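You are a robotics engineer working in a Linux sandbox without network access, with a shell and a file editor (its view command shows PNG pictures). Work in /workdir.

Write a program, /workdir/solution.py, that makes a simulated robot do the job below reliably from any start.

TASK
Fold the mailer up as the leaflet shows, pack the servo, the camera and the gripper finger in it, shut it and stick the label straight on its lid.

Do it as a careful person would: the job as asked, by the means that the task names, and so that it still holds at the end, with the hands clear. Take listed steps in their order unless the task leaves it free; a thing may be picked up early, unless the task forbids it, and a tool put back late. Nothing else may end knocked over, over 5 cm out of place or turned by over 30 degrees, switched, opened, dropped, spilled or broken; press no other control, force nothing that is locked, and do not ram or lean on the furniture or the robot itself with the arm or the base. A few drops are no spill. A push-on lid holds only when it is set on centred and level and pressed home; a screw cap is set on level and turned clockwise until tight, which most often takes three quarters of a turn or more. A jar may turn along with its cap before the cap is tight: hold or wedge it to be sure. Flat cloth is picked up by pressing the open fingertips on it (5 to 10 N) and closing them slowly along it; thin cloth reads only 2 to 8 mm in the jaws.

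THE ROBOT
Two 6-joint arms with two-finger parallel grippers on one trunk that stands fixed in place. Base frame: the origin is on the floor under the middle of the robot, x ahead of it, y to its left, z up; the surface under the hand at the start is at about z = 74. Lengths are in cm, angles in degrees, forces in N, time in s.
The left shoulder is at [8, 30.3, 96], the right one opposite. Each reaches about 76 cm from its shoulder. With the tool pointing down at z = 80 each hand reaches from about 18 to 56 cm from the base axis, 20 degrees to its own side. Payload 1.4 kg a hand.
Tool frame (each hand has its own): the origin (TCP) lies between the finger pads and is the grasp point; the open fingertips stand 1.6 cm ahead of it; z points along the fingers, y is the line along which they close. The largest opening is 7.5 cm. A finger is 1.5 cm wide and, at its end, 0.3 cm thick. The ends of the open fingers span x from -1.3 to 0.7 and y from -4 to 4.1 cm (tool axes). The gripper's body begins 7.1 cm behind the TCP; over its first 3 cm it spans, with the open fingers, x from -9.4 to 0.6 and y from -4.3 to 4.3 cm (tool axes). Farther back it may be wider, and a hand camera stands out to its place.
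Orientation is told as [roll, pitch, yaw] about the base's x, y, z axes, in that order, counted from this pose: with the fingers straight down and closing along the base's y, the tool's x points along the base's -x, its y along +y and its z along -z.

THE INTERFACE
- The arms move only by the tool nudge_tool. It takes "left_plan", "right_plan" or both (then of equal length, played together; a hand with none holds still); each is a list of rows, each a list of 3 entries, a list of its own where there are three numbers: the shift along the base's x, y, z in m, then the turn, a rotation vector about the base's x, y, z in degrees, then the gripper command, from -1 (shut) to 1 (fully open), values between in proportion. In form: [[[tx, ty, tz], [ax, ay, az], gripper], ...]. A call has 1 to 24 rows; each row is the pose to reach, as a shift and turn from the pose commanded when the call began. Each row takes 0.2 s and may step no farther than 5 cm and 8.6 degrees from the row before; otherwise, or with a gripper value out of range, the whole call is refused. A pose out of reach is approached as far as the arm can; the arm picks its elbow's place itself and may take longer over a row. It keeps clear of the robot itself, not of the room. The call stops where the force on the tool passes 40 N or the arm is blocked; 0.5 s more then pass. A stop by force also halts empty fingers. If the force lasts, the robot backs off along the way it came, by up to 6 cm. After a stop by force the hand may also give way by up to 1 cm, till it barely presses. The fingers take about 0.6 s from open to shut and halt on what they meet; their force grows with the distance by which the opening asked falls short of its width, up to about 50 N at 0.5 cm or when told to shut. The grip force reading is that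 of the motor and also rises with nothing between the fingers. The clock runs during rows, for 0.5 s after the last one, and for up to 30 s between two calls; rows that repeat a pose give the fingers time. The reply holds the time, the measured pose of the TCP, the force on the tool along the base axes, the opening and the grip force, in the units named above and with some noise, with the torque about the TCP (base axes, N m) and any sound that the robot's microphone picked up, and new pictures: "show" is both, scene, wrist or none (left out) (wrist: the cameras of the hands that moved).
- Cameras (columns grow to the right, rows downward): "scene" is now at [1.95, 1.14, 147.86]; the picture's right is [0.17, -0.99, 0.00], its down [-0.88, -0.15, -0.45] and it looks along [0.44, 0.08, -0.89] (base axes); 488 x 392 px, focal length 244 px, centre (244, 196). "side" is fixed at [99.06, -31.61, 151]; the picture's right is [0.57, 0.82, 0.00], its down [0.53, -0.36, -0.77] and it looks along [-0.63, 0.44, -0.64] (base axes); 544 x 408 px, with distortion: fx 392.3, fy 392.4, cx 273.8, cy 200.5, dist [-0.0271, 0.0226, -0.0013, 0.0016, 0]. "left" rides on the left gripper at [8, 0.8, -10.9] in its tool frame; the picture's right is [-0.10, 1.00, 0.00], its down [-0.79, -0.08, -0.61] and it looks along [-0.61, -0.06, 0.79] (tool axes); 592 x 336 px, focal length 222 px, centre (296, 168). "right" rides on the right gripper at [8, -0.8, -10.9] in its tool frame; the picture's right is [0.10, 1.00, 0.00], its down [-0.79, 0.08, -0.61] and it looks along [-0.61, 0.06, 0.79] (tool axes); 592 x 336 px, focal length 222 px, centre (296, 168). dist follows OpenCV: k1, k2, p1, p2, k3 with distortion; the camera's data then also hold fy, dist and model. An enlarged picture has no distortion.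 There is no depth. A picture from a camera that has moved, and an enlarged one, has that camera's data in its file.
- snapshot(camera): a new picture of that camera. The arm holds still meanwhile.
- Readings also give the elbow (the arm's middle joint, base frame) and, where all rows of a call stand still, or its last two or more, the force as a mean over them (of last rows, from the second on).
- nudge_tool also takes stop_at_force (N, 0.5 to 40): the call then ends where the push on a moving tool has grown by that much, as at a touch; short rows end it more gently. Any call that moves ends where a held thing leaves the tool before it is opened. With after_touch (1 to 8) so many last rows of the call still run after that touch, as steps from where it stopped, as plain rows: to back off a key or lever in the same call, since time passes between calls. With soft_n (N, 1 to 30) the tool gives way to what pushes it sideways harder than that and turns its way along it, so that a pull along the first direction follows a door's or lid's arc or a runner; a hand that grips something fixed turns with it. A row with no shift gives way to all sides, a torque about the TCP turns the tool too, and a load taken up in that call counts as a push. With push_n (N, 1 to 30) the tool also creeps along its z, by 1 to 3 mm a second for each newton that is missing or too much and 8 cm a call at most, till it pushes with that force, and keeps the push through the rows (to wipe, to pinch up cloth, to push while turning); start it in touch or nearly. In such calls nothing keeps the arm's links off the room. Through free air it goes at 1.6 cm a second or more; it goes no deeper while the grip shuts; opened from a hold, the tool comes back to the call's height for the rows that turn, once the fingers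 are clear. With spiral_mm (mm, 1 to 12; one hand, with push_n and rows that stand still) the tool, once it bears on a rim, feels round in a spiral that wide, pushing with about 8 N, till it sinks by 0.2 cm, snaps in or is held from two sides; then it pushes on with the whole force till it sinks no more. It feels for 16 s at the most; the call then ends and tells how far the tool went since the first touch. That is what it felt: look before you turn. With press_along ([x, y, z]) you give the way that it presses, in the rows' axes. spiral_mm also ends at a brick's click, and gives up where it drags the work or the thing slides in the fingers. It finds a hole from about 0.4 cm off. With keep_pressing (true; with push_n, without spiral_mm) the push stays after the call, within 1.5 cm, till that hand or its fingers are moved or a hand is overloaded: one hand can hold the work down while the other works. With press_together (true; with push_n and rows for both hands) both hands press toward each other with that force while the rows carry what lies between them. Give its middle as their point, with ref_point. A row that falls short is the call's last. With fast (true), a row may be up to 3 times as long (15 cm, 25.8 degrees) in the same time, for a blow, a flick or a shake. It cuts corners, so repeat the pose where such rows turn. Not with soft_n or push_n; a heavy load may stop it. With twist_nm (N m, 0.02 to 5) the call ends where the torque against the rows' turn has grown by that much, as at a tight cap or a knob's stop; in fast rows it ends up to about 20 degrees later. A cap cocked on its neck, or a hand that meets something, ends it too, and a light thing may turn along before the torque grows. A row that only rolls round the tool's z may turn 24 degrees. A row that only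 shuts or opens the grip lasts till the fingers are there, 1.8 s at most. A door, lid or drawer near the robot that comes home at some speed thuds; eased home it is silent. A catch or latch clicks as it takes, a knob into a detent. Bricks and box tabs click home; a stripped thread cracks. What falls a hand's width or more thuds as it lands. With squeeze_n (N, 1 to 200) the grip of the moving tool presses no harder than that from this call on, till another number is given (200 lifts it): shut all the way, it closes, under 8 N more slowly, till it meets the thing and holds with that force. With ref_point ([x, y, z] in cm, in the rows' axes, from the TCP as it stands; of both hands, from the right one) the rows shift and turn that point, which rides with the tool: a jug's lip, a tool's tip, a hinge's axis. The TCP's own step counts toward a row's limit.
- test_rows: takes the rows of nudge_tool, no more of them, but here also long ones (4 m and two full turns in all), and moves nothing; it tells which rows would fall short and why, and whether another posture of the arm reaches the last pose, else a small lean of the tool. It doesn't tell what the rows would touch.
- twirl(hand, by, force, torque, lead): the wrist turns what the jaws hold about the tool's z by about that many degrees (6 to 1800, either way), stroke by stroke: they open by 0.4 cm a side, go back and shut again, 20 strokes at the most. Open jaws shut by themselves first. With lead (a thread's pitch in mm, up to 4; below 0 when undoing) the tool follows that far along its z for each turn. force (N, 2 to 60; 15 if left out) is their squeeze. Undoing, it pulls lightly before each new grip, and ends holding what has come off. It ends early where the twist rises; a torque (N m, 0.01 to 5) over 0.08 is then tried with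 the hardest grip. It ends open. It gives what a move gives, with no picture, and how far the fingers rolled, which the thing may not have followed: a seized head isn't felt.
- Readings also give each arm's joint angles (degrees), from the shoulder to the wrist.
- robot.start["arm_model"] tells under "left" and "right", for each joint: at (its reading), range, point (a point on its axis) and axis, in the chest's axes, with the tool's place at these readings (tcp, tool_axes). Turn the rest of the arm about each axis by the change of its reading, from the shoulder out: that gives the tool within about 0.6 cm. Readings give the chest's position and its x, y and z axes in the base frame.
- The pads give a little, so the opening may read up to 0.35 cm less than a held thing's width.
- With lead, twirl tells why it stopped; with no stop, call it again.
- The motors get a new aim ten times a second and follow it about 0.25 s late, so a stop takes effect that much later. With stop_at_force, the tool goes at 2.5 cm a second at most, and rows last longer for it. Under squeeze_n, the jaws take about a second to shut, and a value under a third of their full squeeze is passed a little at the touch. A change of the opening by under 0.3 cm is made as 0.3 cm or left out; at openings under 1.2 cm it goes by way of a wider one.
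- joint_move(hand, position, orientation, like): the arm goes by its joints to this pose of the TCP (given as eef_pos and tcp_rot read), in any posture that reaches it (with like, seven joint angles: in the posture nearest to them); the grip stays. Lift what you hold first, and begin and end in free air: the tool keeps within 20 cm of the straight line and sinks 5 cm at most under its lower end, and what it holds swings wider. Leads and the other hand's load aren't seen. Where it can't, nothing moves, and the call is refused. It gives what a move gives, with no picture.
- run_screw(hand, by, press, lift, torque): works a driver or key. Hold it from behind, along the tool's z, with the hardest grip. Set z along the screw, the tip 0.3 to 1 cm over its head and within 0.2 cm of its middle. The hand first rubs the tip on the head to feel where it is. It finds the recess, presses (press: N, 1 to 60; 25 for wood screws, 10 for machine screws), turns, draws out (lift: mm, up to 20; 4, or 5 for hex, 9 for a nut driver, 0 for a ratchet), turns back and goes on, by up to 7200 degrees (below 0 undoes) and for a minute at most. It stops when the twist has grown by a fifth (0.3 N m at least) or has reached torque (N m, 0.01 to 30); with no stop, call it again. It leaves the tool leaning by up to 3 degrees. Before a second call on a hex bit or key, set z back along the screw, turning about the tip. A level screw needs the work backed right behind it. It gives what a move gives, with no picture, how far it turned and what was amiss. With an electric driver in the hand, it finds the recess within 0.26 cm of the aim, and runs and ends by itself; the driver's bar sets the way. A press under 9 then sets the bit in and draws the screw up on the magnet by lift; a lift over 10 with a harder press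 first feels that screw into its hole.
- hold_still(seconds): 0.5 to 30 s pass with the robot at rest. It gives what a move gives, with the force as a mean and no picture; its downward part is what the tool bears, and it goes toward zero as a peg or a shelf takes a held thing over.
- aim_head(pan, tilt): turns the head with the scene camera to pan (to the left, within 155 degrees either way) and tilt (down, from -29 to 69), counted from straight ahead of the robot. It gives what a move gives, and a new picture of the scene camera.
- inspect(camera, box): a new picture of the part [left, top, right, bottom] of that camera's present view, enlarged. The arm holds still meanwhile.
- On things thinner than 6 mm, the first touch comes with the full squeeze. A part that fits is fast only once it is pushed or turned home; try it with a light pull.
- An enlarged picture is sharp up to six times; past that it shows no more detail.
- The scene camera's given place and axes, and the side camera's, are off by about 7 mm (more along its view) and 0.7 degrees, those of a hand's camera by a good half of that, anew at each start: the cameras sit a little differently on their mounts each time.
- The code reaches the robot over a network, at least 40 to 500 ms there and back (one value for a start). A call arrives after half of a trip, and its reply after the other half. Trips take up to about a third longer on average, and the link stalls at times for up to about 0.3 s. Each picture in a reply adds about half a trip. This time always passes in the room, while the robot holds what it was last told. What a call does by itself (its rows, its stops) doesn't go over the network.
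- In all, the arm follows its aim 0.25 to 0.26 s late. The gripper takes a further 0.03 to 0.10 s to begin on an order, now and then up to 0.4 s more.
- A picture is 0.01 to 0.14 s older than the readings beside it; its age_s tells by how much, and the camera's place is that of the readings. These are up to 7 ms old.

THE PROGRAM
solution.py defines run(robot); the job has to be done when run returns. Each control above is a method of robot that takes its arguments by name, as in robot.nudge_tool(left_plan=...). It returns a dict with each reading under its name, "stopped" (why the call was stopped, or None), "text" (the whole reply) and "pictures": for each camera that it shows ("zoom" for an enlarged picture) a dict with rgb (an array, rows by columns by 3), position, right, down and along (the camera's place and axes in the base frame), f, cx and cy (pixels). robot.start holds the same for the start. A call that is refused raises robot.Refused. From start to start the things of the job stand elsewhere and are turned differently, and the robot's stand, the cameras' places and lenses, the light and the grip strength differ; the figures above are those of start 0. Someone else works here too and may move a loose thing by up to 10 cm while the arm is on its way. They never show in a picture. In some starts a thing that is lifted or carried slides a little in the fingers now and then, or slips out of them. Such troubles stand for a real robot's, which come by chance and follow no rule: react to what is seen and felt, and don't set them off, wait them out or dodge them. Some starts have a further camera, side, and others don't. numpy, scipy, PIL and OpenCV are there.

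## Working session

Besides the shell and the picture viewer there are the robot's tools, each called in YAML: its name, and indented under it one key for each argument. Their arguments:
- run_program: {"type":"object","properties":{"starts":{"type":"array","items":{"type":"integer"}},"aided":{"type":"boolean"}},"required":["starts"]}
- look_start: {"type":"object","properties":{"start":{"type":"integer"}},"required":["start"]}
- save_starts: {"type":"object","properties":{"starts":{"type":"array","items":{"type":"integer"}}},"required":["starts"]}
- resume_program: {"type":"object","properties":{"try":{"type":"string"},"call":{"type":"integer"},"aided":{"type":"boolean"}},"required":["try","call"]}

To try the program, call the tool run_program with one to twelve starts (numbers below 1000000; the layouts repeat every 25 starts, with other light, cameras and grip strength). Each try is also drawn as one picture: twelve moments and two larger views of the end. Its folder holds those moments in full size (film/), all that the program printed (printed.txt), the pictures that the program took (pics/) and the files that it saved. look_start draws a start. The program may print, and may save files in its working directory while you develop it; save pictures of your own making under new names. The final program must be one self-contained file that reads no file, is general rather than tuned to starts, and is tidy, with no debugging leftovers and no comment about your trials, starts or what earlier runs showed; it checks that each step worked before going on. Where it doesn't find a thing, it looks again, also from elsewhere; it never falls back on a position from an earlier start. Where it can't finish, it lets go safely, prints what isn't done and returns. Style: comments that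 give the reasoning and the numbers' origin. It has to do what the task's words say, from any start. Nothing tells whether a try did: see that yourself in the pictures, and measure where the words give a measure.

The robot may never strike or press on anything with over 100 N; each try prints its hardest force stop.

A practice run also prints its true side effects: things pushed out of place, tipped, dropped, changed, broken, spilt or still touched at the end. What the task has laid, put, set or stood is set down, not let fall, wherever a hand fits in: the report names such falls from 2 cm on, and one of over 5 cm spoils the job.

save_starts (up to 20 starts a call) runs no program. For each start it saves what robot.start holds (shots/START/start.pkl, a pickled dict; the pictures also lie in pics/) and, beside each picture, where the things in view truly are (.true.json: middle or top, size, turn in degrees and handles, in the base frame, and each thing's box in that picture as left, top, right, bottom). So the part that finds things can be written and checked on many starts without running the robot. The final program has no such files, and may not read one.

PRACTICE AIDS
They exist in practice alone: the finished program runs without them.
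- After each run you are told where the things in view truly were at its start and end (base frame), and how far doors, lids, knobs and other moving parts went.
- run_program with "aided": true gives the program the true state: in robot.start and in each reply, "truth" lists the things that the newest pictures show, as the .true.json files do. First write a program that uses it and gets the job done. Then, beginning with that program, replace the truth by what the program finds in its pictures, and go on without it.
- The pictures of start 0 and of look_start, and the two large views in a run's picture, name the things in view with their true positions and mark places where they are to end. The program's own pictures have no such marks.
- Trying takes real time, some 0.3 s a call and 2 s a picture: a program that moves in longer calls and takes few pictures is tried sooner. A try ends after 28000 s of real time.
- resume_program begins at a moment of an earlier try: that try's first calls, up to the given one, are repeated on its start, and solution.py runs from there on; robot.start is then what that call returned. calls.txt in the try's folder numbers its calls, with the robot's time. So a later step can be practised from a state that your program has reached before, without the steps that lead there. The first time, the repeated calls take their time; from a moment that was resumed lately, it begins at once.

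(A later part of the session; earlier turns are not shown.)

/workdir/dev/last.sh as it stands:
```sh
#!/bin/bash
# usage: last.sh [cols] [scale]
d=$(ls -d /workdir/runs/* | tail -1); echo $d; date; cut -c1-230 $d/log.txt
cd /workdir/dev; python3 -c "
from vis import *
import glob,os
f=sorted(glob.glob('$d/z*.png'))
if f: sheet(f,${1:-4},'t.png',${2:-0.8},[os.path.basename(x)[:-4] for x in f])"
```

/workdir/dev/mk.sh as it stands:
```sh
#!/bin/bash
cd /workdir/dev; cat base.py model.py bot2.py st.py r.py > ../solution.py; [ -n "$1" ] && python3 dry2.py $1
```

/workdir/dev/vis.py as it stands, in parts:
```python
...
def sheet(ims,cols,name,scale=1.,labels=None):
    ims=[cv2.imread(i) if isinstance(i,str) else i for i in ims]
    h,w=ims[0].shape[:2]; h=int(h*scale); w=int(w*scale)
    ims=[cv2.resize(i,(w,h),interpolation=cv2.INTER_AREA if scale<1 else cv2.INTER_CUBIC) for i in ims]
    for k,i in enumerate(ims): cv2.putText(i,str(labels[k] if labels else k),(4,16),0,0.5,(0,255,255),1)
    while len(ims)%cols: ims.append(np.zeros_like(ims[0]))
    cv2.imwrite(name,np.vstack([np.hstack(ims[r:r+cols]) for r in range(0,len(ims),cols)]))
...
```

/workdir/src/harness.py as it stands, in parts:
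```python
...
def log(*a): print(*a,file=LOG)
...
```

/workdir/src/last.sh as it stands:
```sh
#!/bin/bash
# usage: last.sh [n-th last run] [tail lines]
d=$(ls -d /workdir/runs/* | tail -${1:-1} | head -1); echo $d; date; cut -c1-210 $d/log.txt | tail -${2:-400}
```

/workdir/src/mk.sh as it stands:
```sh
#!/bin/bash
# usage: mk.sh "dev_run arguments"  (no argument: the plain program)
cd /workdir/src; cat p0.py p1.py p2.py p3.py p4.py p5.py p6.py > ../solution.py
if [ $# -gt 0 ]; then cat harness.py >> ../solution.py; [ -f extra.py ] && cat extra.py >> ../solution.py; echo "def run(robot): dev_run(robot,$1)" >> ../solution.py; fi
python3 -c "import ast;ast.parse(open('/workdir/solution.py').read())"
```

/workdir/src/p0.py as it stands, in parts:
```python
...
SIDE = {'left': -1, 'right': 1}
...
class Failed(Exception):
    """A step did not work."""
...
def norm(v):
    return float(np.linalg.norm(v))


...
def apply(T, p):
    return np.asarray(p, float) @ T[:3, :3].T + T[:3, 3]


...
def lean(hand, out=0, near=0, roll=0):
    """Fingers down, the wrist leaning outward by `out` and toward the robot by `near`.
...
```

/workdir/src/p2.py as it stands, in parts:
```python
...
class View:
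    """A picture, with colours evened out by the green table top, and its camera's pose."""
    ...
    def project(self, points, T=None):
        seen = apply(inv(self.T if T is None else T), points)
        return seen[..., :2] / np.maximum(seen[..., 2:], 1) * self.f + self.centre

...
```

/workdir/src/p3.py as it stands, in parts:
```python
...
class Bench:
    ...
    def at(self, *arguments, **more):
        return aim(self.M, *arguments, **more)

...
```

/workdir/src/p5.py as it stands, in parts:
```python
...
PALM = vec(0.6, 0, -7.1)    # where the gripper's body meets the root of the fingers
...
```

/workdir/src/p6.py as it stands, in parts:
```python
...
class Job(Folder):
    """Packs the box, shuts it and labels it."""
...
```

resume_program:
  try: "069_start9"
  call: 86
  aided: true

```text
start 9: the program ran to its end; ended at 269 s after 50 calls; force stops 0; side effects: spares box left back ear is still touched; spares box right side is still touched; spares box right inner is still touched; spares box left front ear is still touched; spares box right roll is still touched; picture: runs/071_start9/film.png
truly, at the start (base frame, cm): mailer middle [41.5, -2.2, 74.1], turned -100.0 degrees; servo middle [28.5, 40.4, 74.9], turned 28.0 degrees; mailer inside top [41.9, -2.3, 74.3], turned -100.0 degrees; camera middle [27.8, 25.1, 74.9], turned 112.0 degrees; gripper finger middle [45.3, 44.8, 74.9], turned 16.0 degrees; label middle [33.0, -38.2, 81.5], turned -105.0 degrees; mailer left front ear middle [34.4, 11.6, 74.1], turned to -0.0 degrees (shut 90.0, open 0.0); label feeder middle [37.1, -39.3, 77.7], turned -105.0 degrees; mailer left inner wall middle [45.2, 18.1, 74.1], turned to 0.0 degrees (shut 90.0, open 0.0);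 mailer left wall top middle [44.5, 14.5, 74.1], turned to 0.0 degrees (shut 90.0, open 0.0); mailer left outer wall middle [43.9, 10.8, 74.1], turned to 0.0 degrees (shut 90.0, open 0.0); mailer front wall middle [32.1, -0.5, 74.1], turned to 0.0 degrees (shut 90.0, open 0.0); mailer left back ear middle [53.0, 8.2, 74.1], turned to 0.0 degrees (shut 90.0, open 0.0); mailer right inner wall middle [37.8, -22.5, 74.1], turned to 0.0 degrees (shut 90.0, open 0.0); mailer right wall top middle [38.5, -18.9, 74.1], turned to 0.0 degrees (shut 90.0, open 0.0); mailer back wall middle [50.9, -3.9, 74.1], turned to -0.0 degrees (shut 90.0, open 0.0)
truly, at the end (base frame, cm): mailer middle [39.8, -1.6, 74.1], turned -90.0 degrees; servo middle [28.5, 40.4, 74.9], turned 28.0 degrees; mailer inside top [40.2, -1.6, 74.3], turned -90.0 degrees; camera middle [27.8, 25.1, 74.9], turned 112.0 degrees; gripper finger middle [45.3, 44.8, 74.9], turned 16.0 degrees; label middle [33.0, -38.2, 81.5], turned -105.0 degrees; mailer right back ear middle [43.2, -11.2, 77.4], turned to 89.6 degrees (shut 90.0, open 0.0); mailer left back ear middle [43.2, 7.8, 77.4], turned to 90.7 degrees (shut 90.0, open 0.0); mailer right inner wall middle [39.8, -9.7, 78.1], turned to 92.5 degrees (shut 90.0, open 0.0); mailer right outer wall middle [39.8, -11.5, 77.6], turned to 89.8 degrees (shut 90.0, open 0.0); mailer right wall top middle [39.8, -11.2, 81.1], turned to 67.8 degrees (shut 90.0, open 0.0); mailer left outer wall middle [39.8, 11.6, 74.2], turned to 0.6 degrees (shut 90.0, open 0.0); mailer left front ear middle [36.0, 7.8, 77.7], turned to 90.4 degrees (shut 90.0, open 0.0); mailer right front ear middle [36.0, -11.1, 77.7], turned to 89.9 degrees (shut 90.0, open 0.0); mailer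 left wall top middle [39.8, 15.3, 74.2], turned to 0.8 degrees (shut 90.0, open 0.0); mailer back wall middle [46.0, -1.6, 77.6], turned to 89.8 degrees (shut 90.0, open 0.0)
truly, parts that move: mailer left front ear turns from 90 (shut) to 0 (open) degrees: -0 at the start, -0 to 95.1 on the way, 90.4 at the end; mailer left inner wall turns from 90 (shut) to 0 (open) degrees: 0 at the start, 0 to 40.7 on the way, 40.5 at the end; mailer left wall top turns from 90 (shut) to 0 (open) degrees: 0 at the start, 0 to 0.9 on the way, 0.8 at the end; mailer left outer wall turns from 90 (shut) to 0 (open) degrees: 0 at the start, 0 to 1.9 on the way, 0.6 at the end; mailer front wall turns from 90 (shut) to 0 (open) degrees: 0 at the start, 0 to 76.4 on the way, 75.5 at the end; mailer left back ear turns from 90 (shut) to 0 (open) degrees: 0 at the start, 0 to 92.9 on the way, 90.7 at the end; mailer right inner wall turns from 90 (shut) to 0 (open) degrees: 0 at the start, 0 to 122.7 on the way, 92.5 at the end; mailer right wall top turns from 90 (shut) to 0 (open) degrees: 0 at the start, -1.7 to 72.8 on the way, 67.8 at the end
STOP Failed("the right wall's tabs did not click home")
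```

```bash
/workdir/src/last.sh | tail -n +36
```

```text
117 _go  r[8.7,3.5,4.3] e[0.1,0.7,1.1] F[6,-6,11] g3.19  Ri=116 Rfe=90 Rt=27 
118 _go  r[9.0,3.6,4.1] e[-0.1,0.8,1.3] F[7,-5,13] g2.57  Ri=119 Rt=34 
=== 8,3 folding the right side call 118 t 222 14:37:57
119 _go  r[9.3,-3.0,8.6] e[-0.2,0.2,1.3] F[5,-12,24] g2.09  MAI(39.8,-1.6,0.1,-90) Lfe=90 Rt=43 
120 _go  r[9.3,-3.1,8.3] e[-0.2,0.1,1.0] F[5,-10,21] g2.04  Ri=116 
121 _go  r[9.2,-3.2,7.8] e[-0.3,0,0.7] F[1,-5,24] g2.36  Ri=113 Rt=47 
122 _go  r[9.5,-3.5,7.3] e[0,-0.3,0.2] F[1,-7,29] g2.25  Rt=50 
123 _go  r[9.5,-3.5,7.3] e[0,-0.3,0.2] F[1,-5,29] g2.13  
124 _go  r[9.6,-3.0,8.0] e[0.1,0.2,0.7] F[2,-2,13] g0.95  Ri=123 Rt=56 
125 _go  r[9.8,-3.2,7.5] e[0.3,0,0.4] F[2,-5,27] g0.95  Rt=59 
126 _go  r[10,-3.5,7.2] e[0.5,-0.3,0.1] F[2,-4,29] g0.93  Ri=119 
127 _go  r[9.8,-3.5,7.2] e[0.3,-0.3,0.1] F[1,-2,31] g1.36  Ri=110 Rt=65 
128 _go  r[9.7,-3.0,7.9] e[0.2,0.2,0.6] F[1,-1,11] g0.90  Ri=114 
129 _go  r[9.7,-3.2,7.7] e[0.2,0,0.6] F[5,-5,26] g0.90  
130 _go  r[9.9,-3.5,7.2] e[0.4,-0.3,0.1] F[3,-4,28] g0.91  
131 _go  r[9.8,-3.5,7.1] e[0.3,-0.3,0] F[1,-2,27] g1.54  Ri=100 Rt=73 
132 _go  r[9.4,-3.0,7.9] e[-0.1,0.2,0.6] F[4,-2,13] g1.17  Ri=107 Rt=69 
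133 _go  r[9.5,-3.2,7.6] e[0,0,0.5] F[3,-3,28] g1.16  
134 _go  r[9.8,-3.5,7.1] e[0.3,-0.3,0] F[2,-3,30] g1.16  
135 _go  r[9.7,-3.5,7.1] e[0.2,-0.3,0] F[3,-3,31] g1.48  
136 _go  r[9.2,-2.7,8.1] e[-0.3,0.5,0.6] F[0,-2,6] g2.51  Ri=92 
FAILED Failed("the right wall's tabs did not click home")

STATE Ri=92 Li=40 Rfe=90 Lfe=90 Rt=68 Lt=1 Ro=90 Lo=1 Rbe=90 Lbe=91 B=90 Rw=0 lid=-0 Lw=0 F=76
```

```bash
cd /workdir/src; cat >> harness.py <<'E'
def shot(job,cam='side',margin=13,at=(0,0,4),name=''):
    P=job.arms.robot; pic=P.robot.snapshot(camera=cam)['pictures'][cam]; P.n+=1
    if cam in ('side','scene'):
        v=View(pic); c=v.project(apply(job.M,at)); h,w=pic['rgb'].shape[:2]; r=margin*v.f/norm(apply(job.M,at)-v.T[:3,3])
        b=[c[0]-r,c[1]-r*h/w,c[0]+r,c[1]+r*h/w]; pic=P.inspect(camera=cam,box=[int(max(x,0)) for x in b])['pictures']['zoom']
    cv2.imwrite(f'z{P.n:03d}_{cam}{name}.png',(255*(pic['rgb'][:,:,::-1]/255.)**0.65).astype(np.uint8))
E
cat >> last.sh <<'E'
cd /workdir/dev; python3 -c "
from vis import *
import glob,os
f=sorted(glob.glob('$d/z*.png'))
if f: sheet(f,min(len(f),${3:-3}),'/tmp/t.png',${4:-0.8},[os.path.basename(x)[:-4] for x in f])"
E
cat > extra.py <<'E'
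def seat(self,hand):
    s=SIDE[hand]
    def palm(z,gap,push,near=54): return self.at([s*9.5,-3.2,z],lean(hand,0,near),gap,[-s,0,-push],PALM)
    def go(a,**k):
        self.go(**{hand:a},**k); T=PROXY.truth; log('      ',[round(T[f'mailer {x}']['now'],1) for x in (f'{hand} wall top',f'{hand} inner wall','front wall','back wall')],self.arms.reply[hand+'_grip_force'])
    shot(self,'side'); shot(self,'scene'); shot(self,'left')
    go(palm(7.3,1.7,10,52),step=0.5,hold=1)
    go(palm(7.3,0,10),hold=4,ramp=5,options=dict(squeeze_n=50))
    shot(self,'side'); shot(self,'scene'); shot(self,'left')
    go(palm(7.1,0,28),hold=3,ramp=3,options=dict(squeeze_n=7))
    for i in range(3):
        go([palm(7.1,0,28,n) for n in (49,59,49,59,54)],swing=3)
    go(palm(7.1,0,33),hold=8)
    go([palm(7.1,0,33,n) for n in (49,59,49,59,54)],swing=3)
    go(palm(7.1,1.5,28),hold=8)
    raise Failed('end')
Job.seat_inner_wall=seat
E
./mk.sh "resume=('071_start9',(8,3))"
```

```text
(no output)
```

resume_program:
  try: "071_start9"
  call: 118
  aided: true

```text
start 9: the program ran to its end; ended at 225 s after 6 calls; force stops 0; side effects: spares box left back ear is still touched; spares box right side is still touched; spares box right inner is still touched; spares box left front ear is still touched; picture: runs/072_start9/film.png
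truly, at the start (base frame, cm): mailer middle [41.5, -2.2, 74.1], turned -100.0 degrees; servo middle [28.5, 40.4, 74.9], turned 28.0 degrees; mailer inside top [41.9, -2.3, 74.3], turned -100.0 degrees; camera middle [27.8, 25.1, 74.9], turned 112.0 degrees; gripper finger middle [45.3, 44.8, 74.9], turned 16.0 degrees; label middle [33.0, -38.2, 81.5], turned -105.0 degrees; mailer left front ear middle [34.4, 11.6, 74.1], turned to -0.0 degrees (shut 90.0, open 0.0); label feeder middle [37.1, -39.3, 77.7], turned -105.0 degrees; mailer left inner wall middle [45.2, 18.1, 74.1], turned to 0.0 degrees (shut 90.0, open 0.0); mailer left wall top middle [44.5, 14.5, 74.1], turned to 0.0 degrees (shut 90.0, open 0.0); mailer left outer wall middle [43.9, 10.8, 74.1], turned to 0.0 degrees (shut 90.0, open 0.0); mailer front wall middle [32.1, -0.5, 74.1], turned to 0.0 degrees (shut 90.0, open 0.0); mailer left back ear middle [53.0, 8.2, 74.1], turned to 0.0 degrees (shut 90.0, open 0.0); mailer right inner wall middle [37.8, -22.5, 74.1], turned to 0.0 degrees (shut 90.0, open 0.0); mailer right wall top middle [38.5, -18.9, 74.1], turned to 0.0 degrees (shut 90.0, open 0.0); mailer back wall middle [50.9, -3.9, 74.1], turned to -0.0 degrees (shut 90.0, open 0.0)
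truly, at the end (base frame, cm): mailer middle [39.8, -1.6, 74.1], turned -90.0 degrees; servo middle [28.5, 40.4, 74.9], turned 28.0 degrees; mailer inside top [40.2, -1.6, 74.3], turned -90.0 degrees; camera middle [27.8, 25.1, 74.9], turned 112.0 degrees; gripper finger middle [45.3, 44.8, 74.9], turned 16.0 degrees; label middle [33.0, -38.2, 81.5], turned -105.0 degrees; mailer left back ear middle [43.2, 7.8, 77.4], turned to 90.7 degrees (shut 90.0, open 0.0); mailer right inner wall middle [39.8, -9.9, 78.3], turned to 116.3 degrees (shut 90.0, open 0.0); mailer right outer wall middle [39.8, -11.5, 77.6], turned to 89.8 degrees (shut 90.0, open 0.0); mailer left outer wall middle [39.8, 11.6, 74.2], turned to 0.7 degrees (shut 90.0, open 0.0); mailer left front ear middle [35.7, 7.9, 77.9], turned to 89.9 degrees (shut 90.0, open 0.0); mailer right front ear middle [35.7, -11.2, 77.9], turned to 89.5 degrees (shut 90.0, open 0.0); mailer left wall top middle [39.8, 15.3, 74.2], turned to 0.8 degrees (shut 90.0, open 0.0); mailer right lid wing middle [46.0, -12.9, 87.0], turned to 0.2 degrees (shut 90.0, open 0.0); mailer back wall middle [45.9, -1.7, 77.6], turned to 89.8 degrees (shut 90.0, open 0.0); mailer left inner wall middle [39.8, 18.2, 76.5], turned to 40.5 degrees (shut 90.0, open 0.0)
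truly, parts that move: mailer left front ear turns from 90 (shut) to 0 (open) degrees: -0 at the start, -0 to 95.1 on the way, 89.9 at the end; mailer left inner wall turns from 90 (shut) to 0 (open) degrees: 0 at the start, 0 to 40.7 on the way, 40.5 at the end; mailer left wall top turns from 90 (shut) to 0 (open) degrees: 0 at the start, 0 to 0.9 on the way, 0.8 at the end; mailer left outer wall turns from 90 (shut) to 0 (open) degrees: 0 at the start, 0 to 1.9 on the way, 0.7 at the end; mailer front wall turns from 90 (shut) to 0 (open) degrees: 0 at the start, 0 to 76.4 on the way, 75.5 at the end; mailer left back ear turns from 90 (shut) to 0 (open) degrees: 0 at the start, 0 to 92.9 on the way, 90.7 at the end; mailer right inner wall turns from 90 (shut) to 0 (open) degrees: 0 at the start, 0 to 120.6 on the way, 116.3 at the end; mailer right wall top turns from 90 (shut) to 0 (open) degrees: 0 at the start, -1.7 to 33.7 on the way, 33.7 at the end
STOP KeyError('mailer right wall top')
```

```bash
/workdir/src/last.sh
```

```text
/workdir/runs/072_start9
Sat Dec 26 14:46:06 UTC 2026
=== 8,3 folding the right side call 118 t 0 14:45:10
124 _go  r[9.3,-3.0,8.6] e[-0.2,0.2,1.3] F[5,-11,22] g2.04  MAI(39.8,-1.6,0.1,-90) SER(28.5,40.4,0.9,28) CAM(27.8,25.1,0.9,112) GRI(45.3,44.8,0.9,16) LAB(33.0,-38.2,7.5,-105) Lbe=91 Rbe=92 Ri=116 Ro=90 Lfe=90 R
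Traceback (most recent call last):
  File "solution.py", line 1917, in dev_run
    move()
    ~~~~^^
  File "solution.py", line 1939, in seat
    go(palm(7.3,1.7,10,52),step=0.5,hold=1)
    ~~^^^^^^^^^^^^^^^^^^^^^^^^^^^^^^^^^^^^^
  File "solution.py", line 1937, in go
    self.go(**{hand:a},**k); T=PROXY.truth; log('      ',[round(T[f'mailer {x}']['now'],1) for x in (f'{hand} wall top',f'{hand} inner wall','front wall','back wall')],self.arms.reply[hand+'_grip_force'])
                                                                ~^^^^^^^^^^^^^^^
KeyError: 'mailer right wall top'

STATE Lbe=91 Rbe=92 Ri=116 Ro=90 Lo=1 Lfe=90 Rfe=90 Lt=1 Rw=0 B=90
```

View /tmp/t.png

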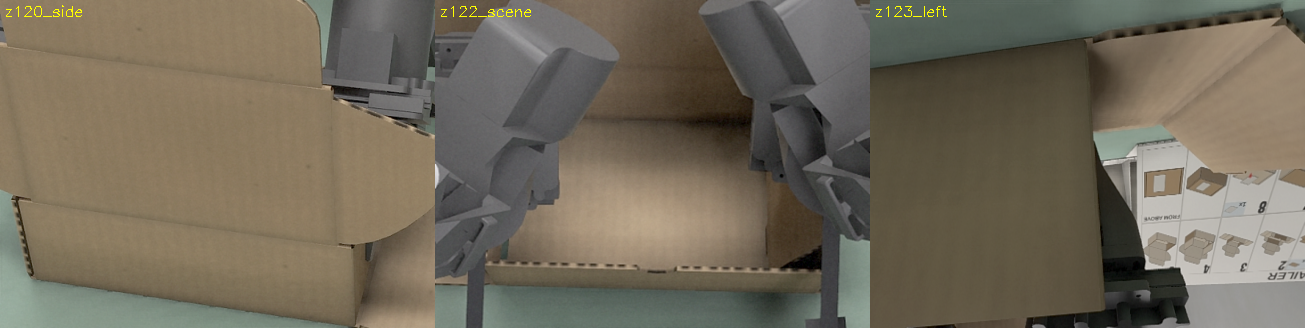

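```bash
cd /workdir/src; wc -l *.py; cat extra.py; cat mk.sh; cat harness.py
```

```text
    27 collect.py
    76 dry.py
    17 extra.py
    48 fake.py
   112 harness.py
   127 p0.py
   247 p1.py
   447 p2.py
   226 p3.py
   216 p4.py
   323 p5.py
   234 p6.py
     9 q.py
    28 t1.py
    44 t2.py
    28 t3.py
    12 t4.py
    14 t5.py
  2235 total
def seat(self,hand):
    s=SIDE[hand]
    def palm(z,gap,push,near=54): return self.at([s*9.5,-3.2,z],lean(hand,0,near),gap,[-s,0,-push],PALM)
    def go(a,**k):
        self.go(**{hand:a},**k); T=PROXY.truth; log('      ',[round(T[f'mailer {x}']['now'],1) for x in (f'{hand} wall top',f'{hand} inner wall','front wall','back wall')],self.arms.reply[hand+'_grip_force'])
    shot(self,'side'); shot(self,'scene'); shot(self,'left')
    go(palm(7.3,1.7,10,52),step=0.5,hold=1)
    go(palm(7.3,0,10),hold=4,ramp=5,options=dict(squeeze_n=50))
    shot(self,'side'); shot(self,'scene'); shot(self,'left')
    go(palm(7.1,0,28),hold=3,ramp=3,options=dict(squeeze_n=7))
    for i in range(3):
        go([palm(7.1,0,28,n) for n in (49,59,49,59,54)],swing=3)
    go(palm(7.1,0,33),hold=8)
    go([palm(7.1,0,33,n) for n in (49,59,49,59,54)],swing=3)
    go(palm(7.1,1.5,28),hold=8)
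    raise Failed('end')
Job.seat_inner_wall=seat
#!/bin/bash
# usage: mk.sh "dev_run arguments"  (no argument: the plain program)
cd /workdir/src; cat p0.py p1.py p2.py p3.py p4.py p5.py p6.py > ../solution.py
if [ $# -gt 0 ]; then cat harness.py >> ../solution.py; [ -f extra.py ] && cat extra.py >> ../solution.py; echo "def run(robot): dev_run(robot,$1)" >> ../solution.py; fi
python3 -c "import ast;ast.parse(open('/workdir/solution.py').read())"


# ======== development harness
import pickle,glob,os,time,traceback,sys
np.set_printoptions(legacy='1.25',suppress=True,precision=1,linewidth=250)
LOG=open('log.txt','w',buffering=1)
def log(*a): print(*a,file=LOG)
SHORT={'mailer front wall':'F','mailer back wall':'B','mailer lid':'lid','mailer tuck flap':'flap'}
MINE={'front':'F','back':'B','lid':'lid','flap':'flap'}
for sd in HANDS:
    for a,m,b_ in (('front ear','front ear','fe'),('back ear','back ear','be'),('outer wall','wall','o'),('wall top','rim','t'),('inner wall','inner','i'),('lid wing','wing','w')):
        SHORT[f'mailer {sd} {a}']=MINE[f'{sd} {m}']=sd[0].upper()+b_
class Proxy:
    def __init__(s,robot,n=0): s.robot=robot; s.start=robot.start; s.Refused=robot.Refused; s.n=n; s.truth={}; s.shown={}; s.t=0; s.pics=[]; s.text=''
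    def __getattr__(s,name):
        def f(**k):
            r=getattr(s.robot,name)(**k); s.n+=1; s.t=r.get('t',s.t)
            for t in r.get('truth') or []: s.truth[t['name']]=t
            s.text=' '.join(l[:110] for l in r['text'].split('\n') if l and not l.startswith(('t:','left_','right_','chest','head','left joints allow','right joints allow','truth','taken','stops so')) and 'times; it has' not in l and 'Enlarged' not in l)
            for c,p in (r.get('pictures') or {}).items(): s.pics.append((s.n,c,p))
            return r
        return f
    def news(s):
        o=''
        for k,t in s.truth.items():
            if k in SHORT:
                if abs(t['now']-s.shown.get(k,0))>2.5: s.shown[k]=t['now']; o+=f" {SHORT[k]}={t['now']:.0f}"
            elif k in ('mailer','label',*SPARES):
                v=vec(*t['centre'],t['yaw']/4,t['tilt']/4)
                if np.abs(v-s.shown.get(k,0)).max()>0.35: s.shown[k]=v; o+=f" {k[:3].upper()}({v[0]:.1f},{v[1]:.1f},{v[2]-74:.1f},{t['yaw']:.0f}"+(f",t{t['tilt']})" if t['tilt'] else ')')
        return o
def caller():
    names=[f.name for f in traceback.extract_stack() if f.name not in ('go','both','against','<lambda>','caller','look','approach','pinch','carry','dev_run','run','<module>','attempt','take_','step')]
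    return names[-1][:14] if names else ''
def _go(self,**k):
    P=self.arms.robot
    try: return Bench.go(self,**k)
    finally:
        o=''; F=self.M if self.M is not None else AHEAD
        for h in HANDS:
            if h in k:
                R=F[:3,:3].T; f=lambda v,p:','.join(f'{x:.{p}f}' for x in v)
                o+=f" {h[0]}[{f(apply(inv(F)@self.arms.true(h),self.arms.aim[h].tip),1)}] e[{f(R@self.arms.miss(h),1)}] F[{f(R@self.arms.force(h),0)}] g{self.arms.gap(h):.2f}"
        log(P.n,caller(),o.replace('-0.0','0').replace('0.0','0').replace('-0,','0,').replace('-0]','0]'),P.news(),P.text)
Job.go=_go
def _look(self,loose=None,hands=()):
    P=self.arms.robot; moved=Bench.look(self,loose,hands); t=P.truth.get('mailer')
    err=place(self.M)-[*t['centre'][:2],t['yaw']] if t else np.zeros(3); err[2]=wrap(err[2])
    log(P.n,'LOOK',place(self.M),'err',err,'n',self.dbg,'moved' if moved else '',{MINE[k]:round(self.folds.get(k,0)) for k in loose or ()} or '')
    return moved
_fit=fit_mailer
def fit_mailer(*a,**k):
    r=_fit(*a,**k); Job.dbg=r[2]; return r
Job.look=_look
_spot=spot_spare
def spot_spare(view,name,low,high):
    s,F=_spot(view,name,low,high); t=PROXY.truth.get(name)
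    err=place(F)-[*t['centre'][:2],t['yaw']] if t else np.zeros(3); err[2]=wrap(err[2])
    log(PROXY.n,'SPOT',name,f'{s:.2f}',place(F),'err',err); return s,F
_fl=fit_label
def fit_label(view,frame,rise):
    F,s=_fl(view,frame,rise); t=PROXY.truth.get('label')
    log(PROXY.n,'LABEL',f'{s:.2f}',place(F),f'{F[2,3]:.2f}',(t['centre'],t['yaw']) if t else ''); return F,s
_fr=fit_robot
def fit_robot(models,scene,shots,M):
    r=_fr(models,scene,shots,M); t=PROXY.truth.get('mailer')
    log('CAL',place(r[2]),(t['centre'],t['yaw']) if t else '',r[3],{h:models[h].at-r[0][h].at for h in HANDS}); return r
def dev_run(robot,resume=None,until=None,tries=1,shots=()):
    """resume: (run folder, step number)"""
    global PROXY
    first=(0,0); states={}; key=lambda k:k if isinstance(k,tuple) else (k,0)
    if resume:
        states=pickle.load(open(f'/workdir/runs/{resume[0]}/states.pkl','rb')); states={key(k):v for k,v in states.items()}; first=key(resume[1]); n,blob=states[first]; states={k:v for k,v in states.items() if k<=first}
        PROXY=Proxy(robot,n); job=Job.__new__(Job); d=pickle.loads(blob); arms=Arms.__new__(Arms); arms.__dict__=d.pop('arms'); job.__dict__=d; job.arms=arms; arms.robot=PROXY
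        if 'left_eef_pos' in robot.start: arms.reply=robot.start
        def rebuild(cls,dd): o=cls.__new__(cls); o.__dict__=dd; return o
        arms.model={h:rebuild(Chain,c) for h,c in arms.model.items()}; arms.chain={h:rebuild(Chain,c) for h,c in arms.chain.items()}; arms.aim={h:rebuild(Aim,c) for h,c in arms.aim.items()}
        job.overview=job.overview and rebuild(View,job.overview)
    else: PROXY=Proxy(robot); job=Job(PROXY)
    job.dbg=0
    def keep(i):
        d=dict(job.__dict__); a=dict(job.arms.__dict__); a.pop('robot'); a['reply']={k:v for k,v in a['reply'].items() if k!='pictures'}
        for k in ('model','chain','aim'): a[k]={h:v.__dict__ for h,v in a[k].items()}
        d['arms']=a; d['overview']=job.overview and job.overview.__dict__; d.pop('dbg',0)
        states[i]=(PROXY.n,pickle.dumps(d)); pickle.dump(states,open('states.pkl','wb'))
    del job.dbg
    try:
        for i,(what,moves) in enumerate(job.steps()):
            if i<first[0]: continue
            if i==until: keep((i,0)); break
            for k in range(tries):
                try:
                    for j,move in enumerate(moves):
                        if k==0 and (i,j)<first: continue
                        if k==0: keep((i,j))
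                        log(f'=== {i},{j} {what} call {PROXY.n} t {PROXY.t:.0f}',time.strftime('%H:%M:%S'))
                        move()
                    break
                except (Failed,robot.Refused) as e:
                    log('FAILED',repr(e)); 
                    if k==tries-1: raise
                    job.back_off()
        log(f'=== end call {PROXY.n} t {PROXY.t:.0f}',time.strftime('%H:%M:%S'))
    except Exception as e:
        log(traceback.format_exc()[-700:] if not isinstance(e,Failed) else ''); print('STOP',repr(e))
    log('STATE',' '.join(f"{SHORT[k]}={t['now']:.0f}" for k,t in PROXY.truth.items() if k in SHORT))
def shot(job,cam='side',margin=13,at=(0,0,4),name=''):
    P=job.arms.robot; pic=P.robot.snapshot(camera=cam)['pictures'][cam]; P.n+=1
    if cam in ('side','scene'):
        v=View(pic); c=v.project(apply(job.M,at)); h,w=pic['rgb'].shape[:2]; r=margin*v.f/norm(apply(job.M,at)-v.T[:3,3])
        b=[c[0]-r,c[1]-r*h/w,c[0]+r,c[1]+r*h/w]; pic=P.inspect(camera=cam,box=[int(max(x,0)) for x in b])['pictures']['zoom']
    cv2.imwrite(f'z{P.n:03d}_{cam}{name}.png',(255*(pic['rgb'][:,:,::-1]/255.)**0.65).astype(np.uint8))
```

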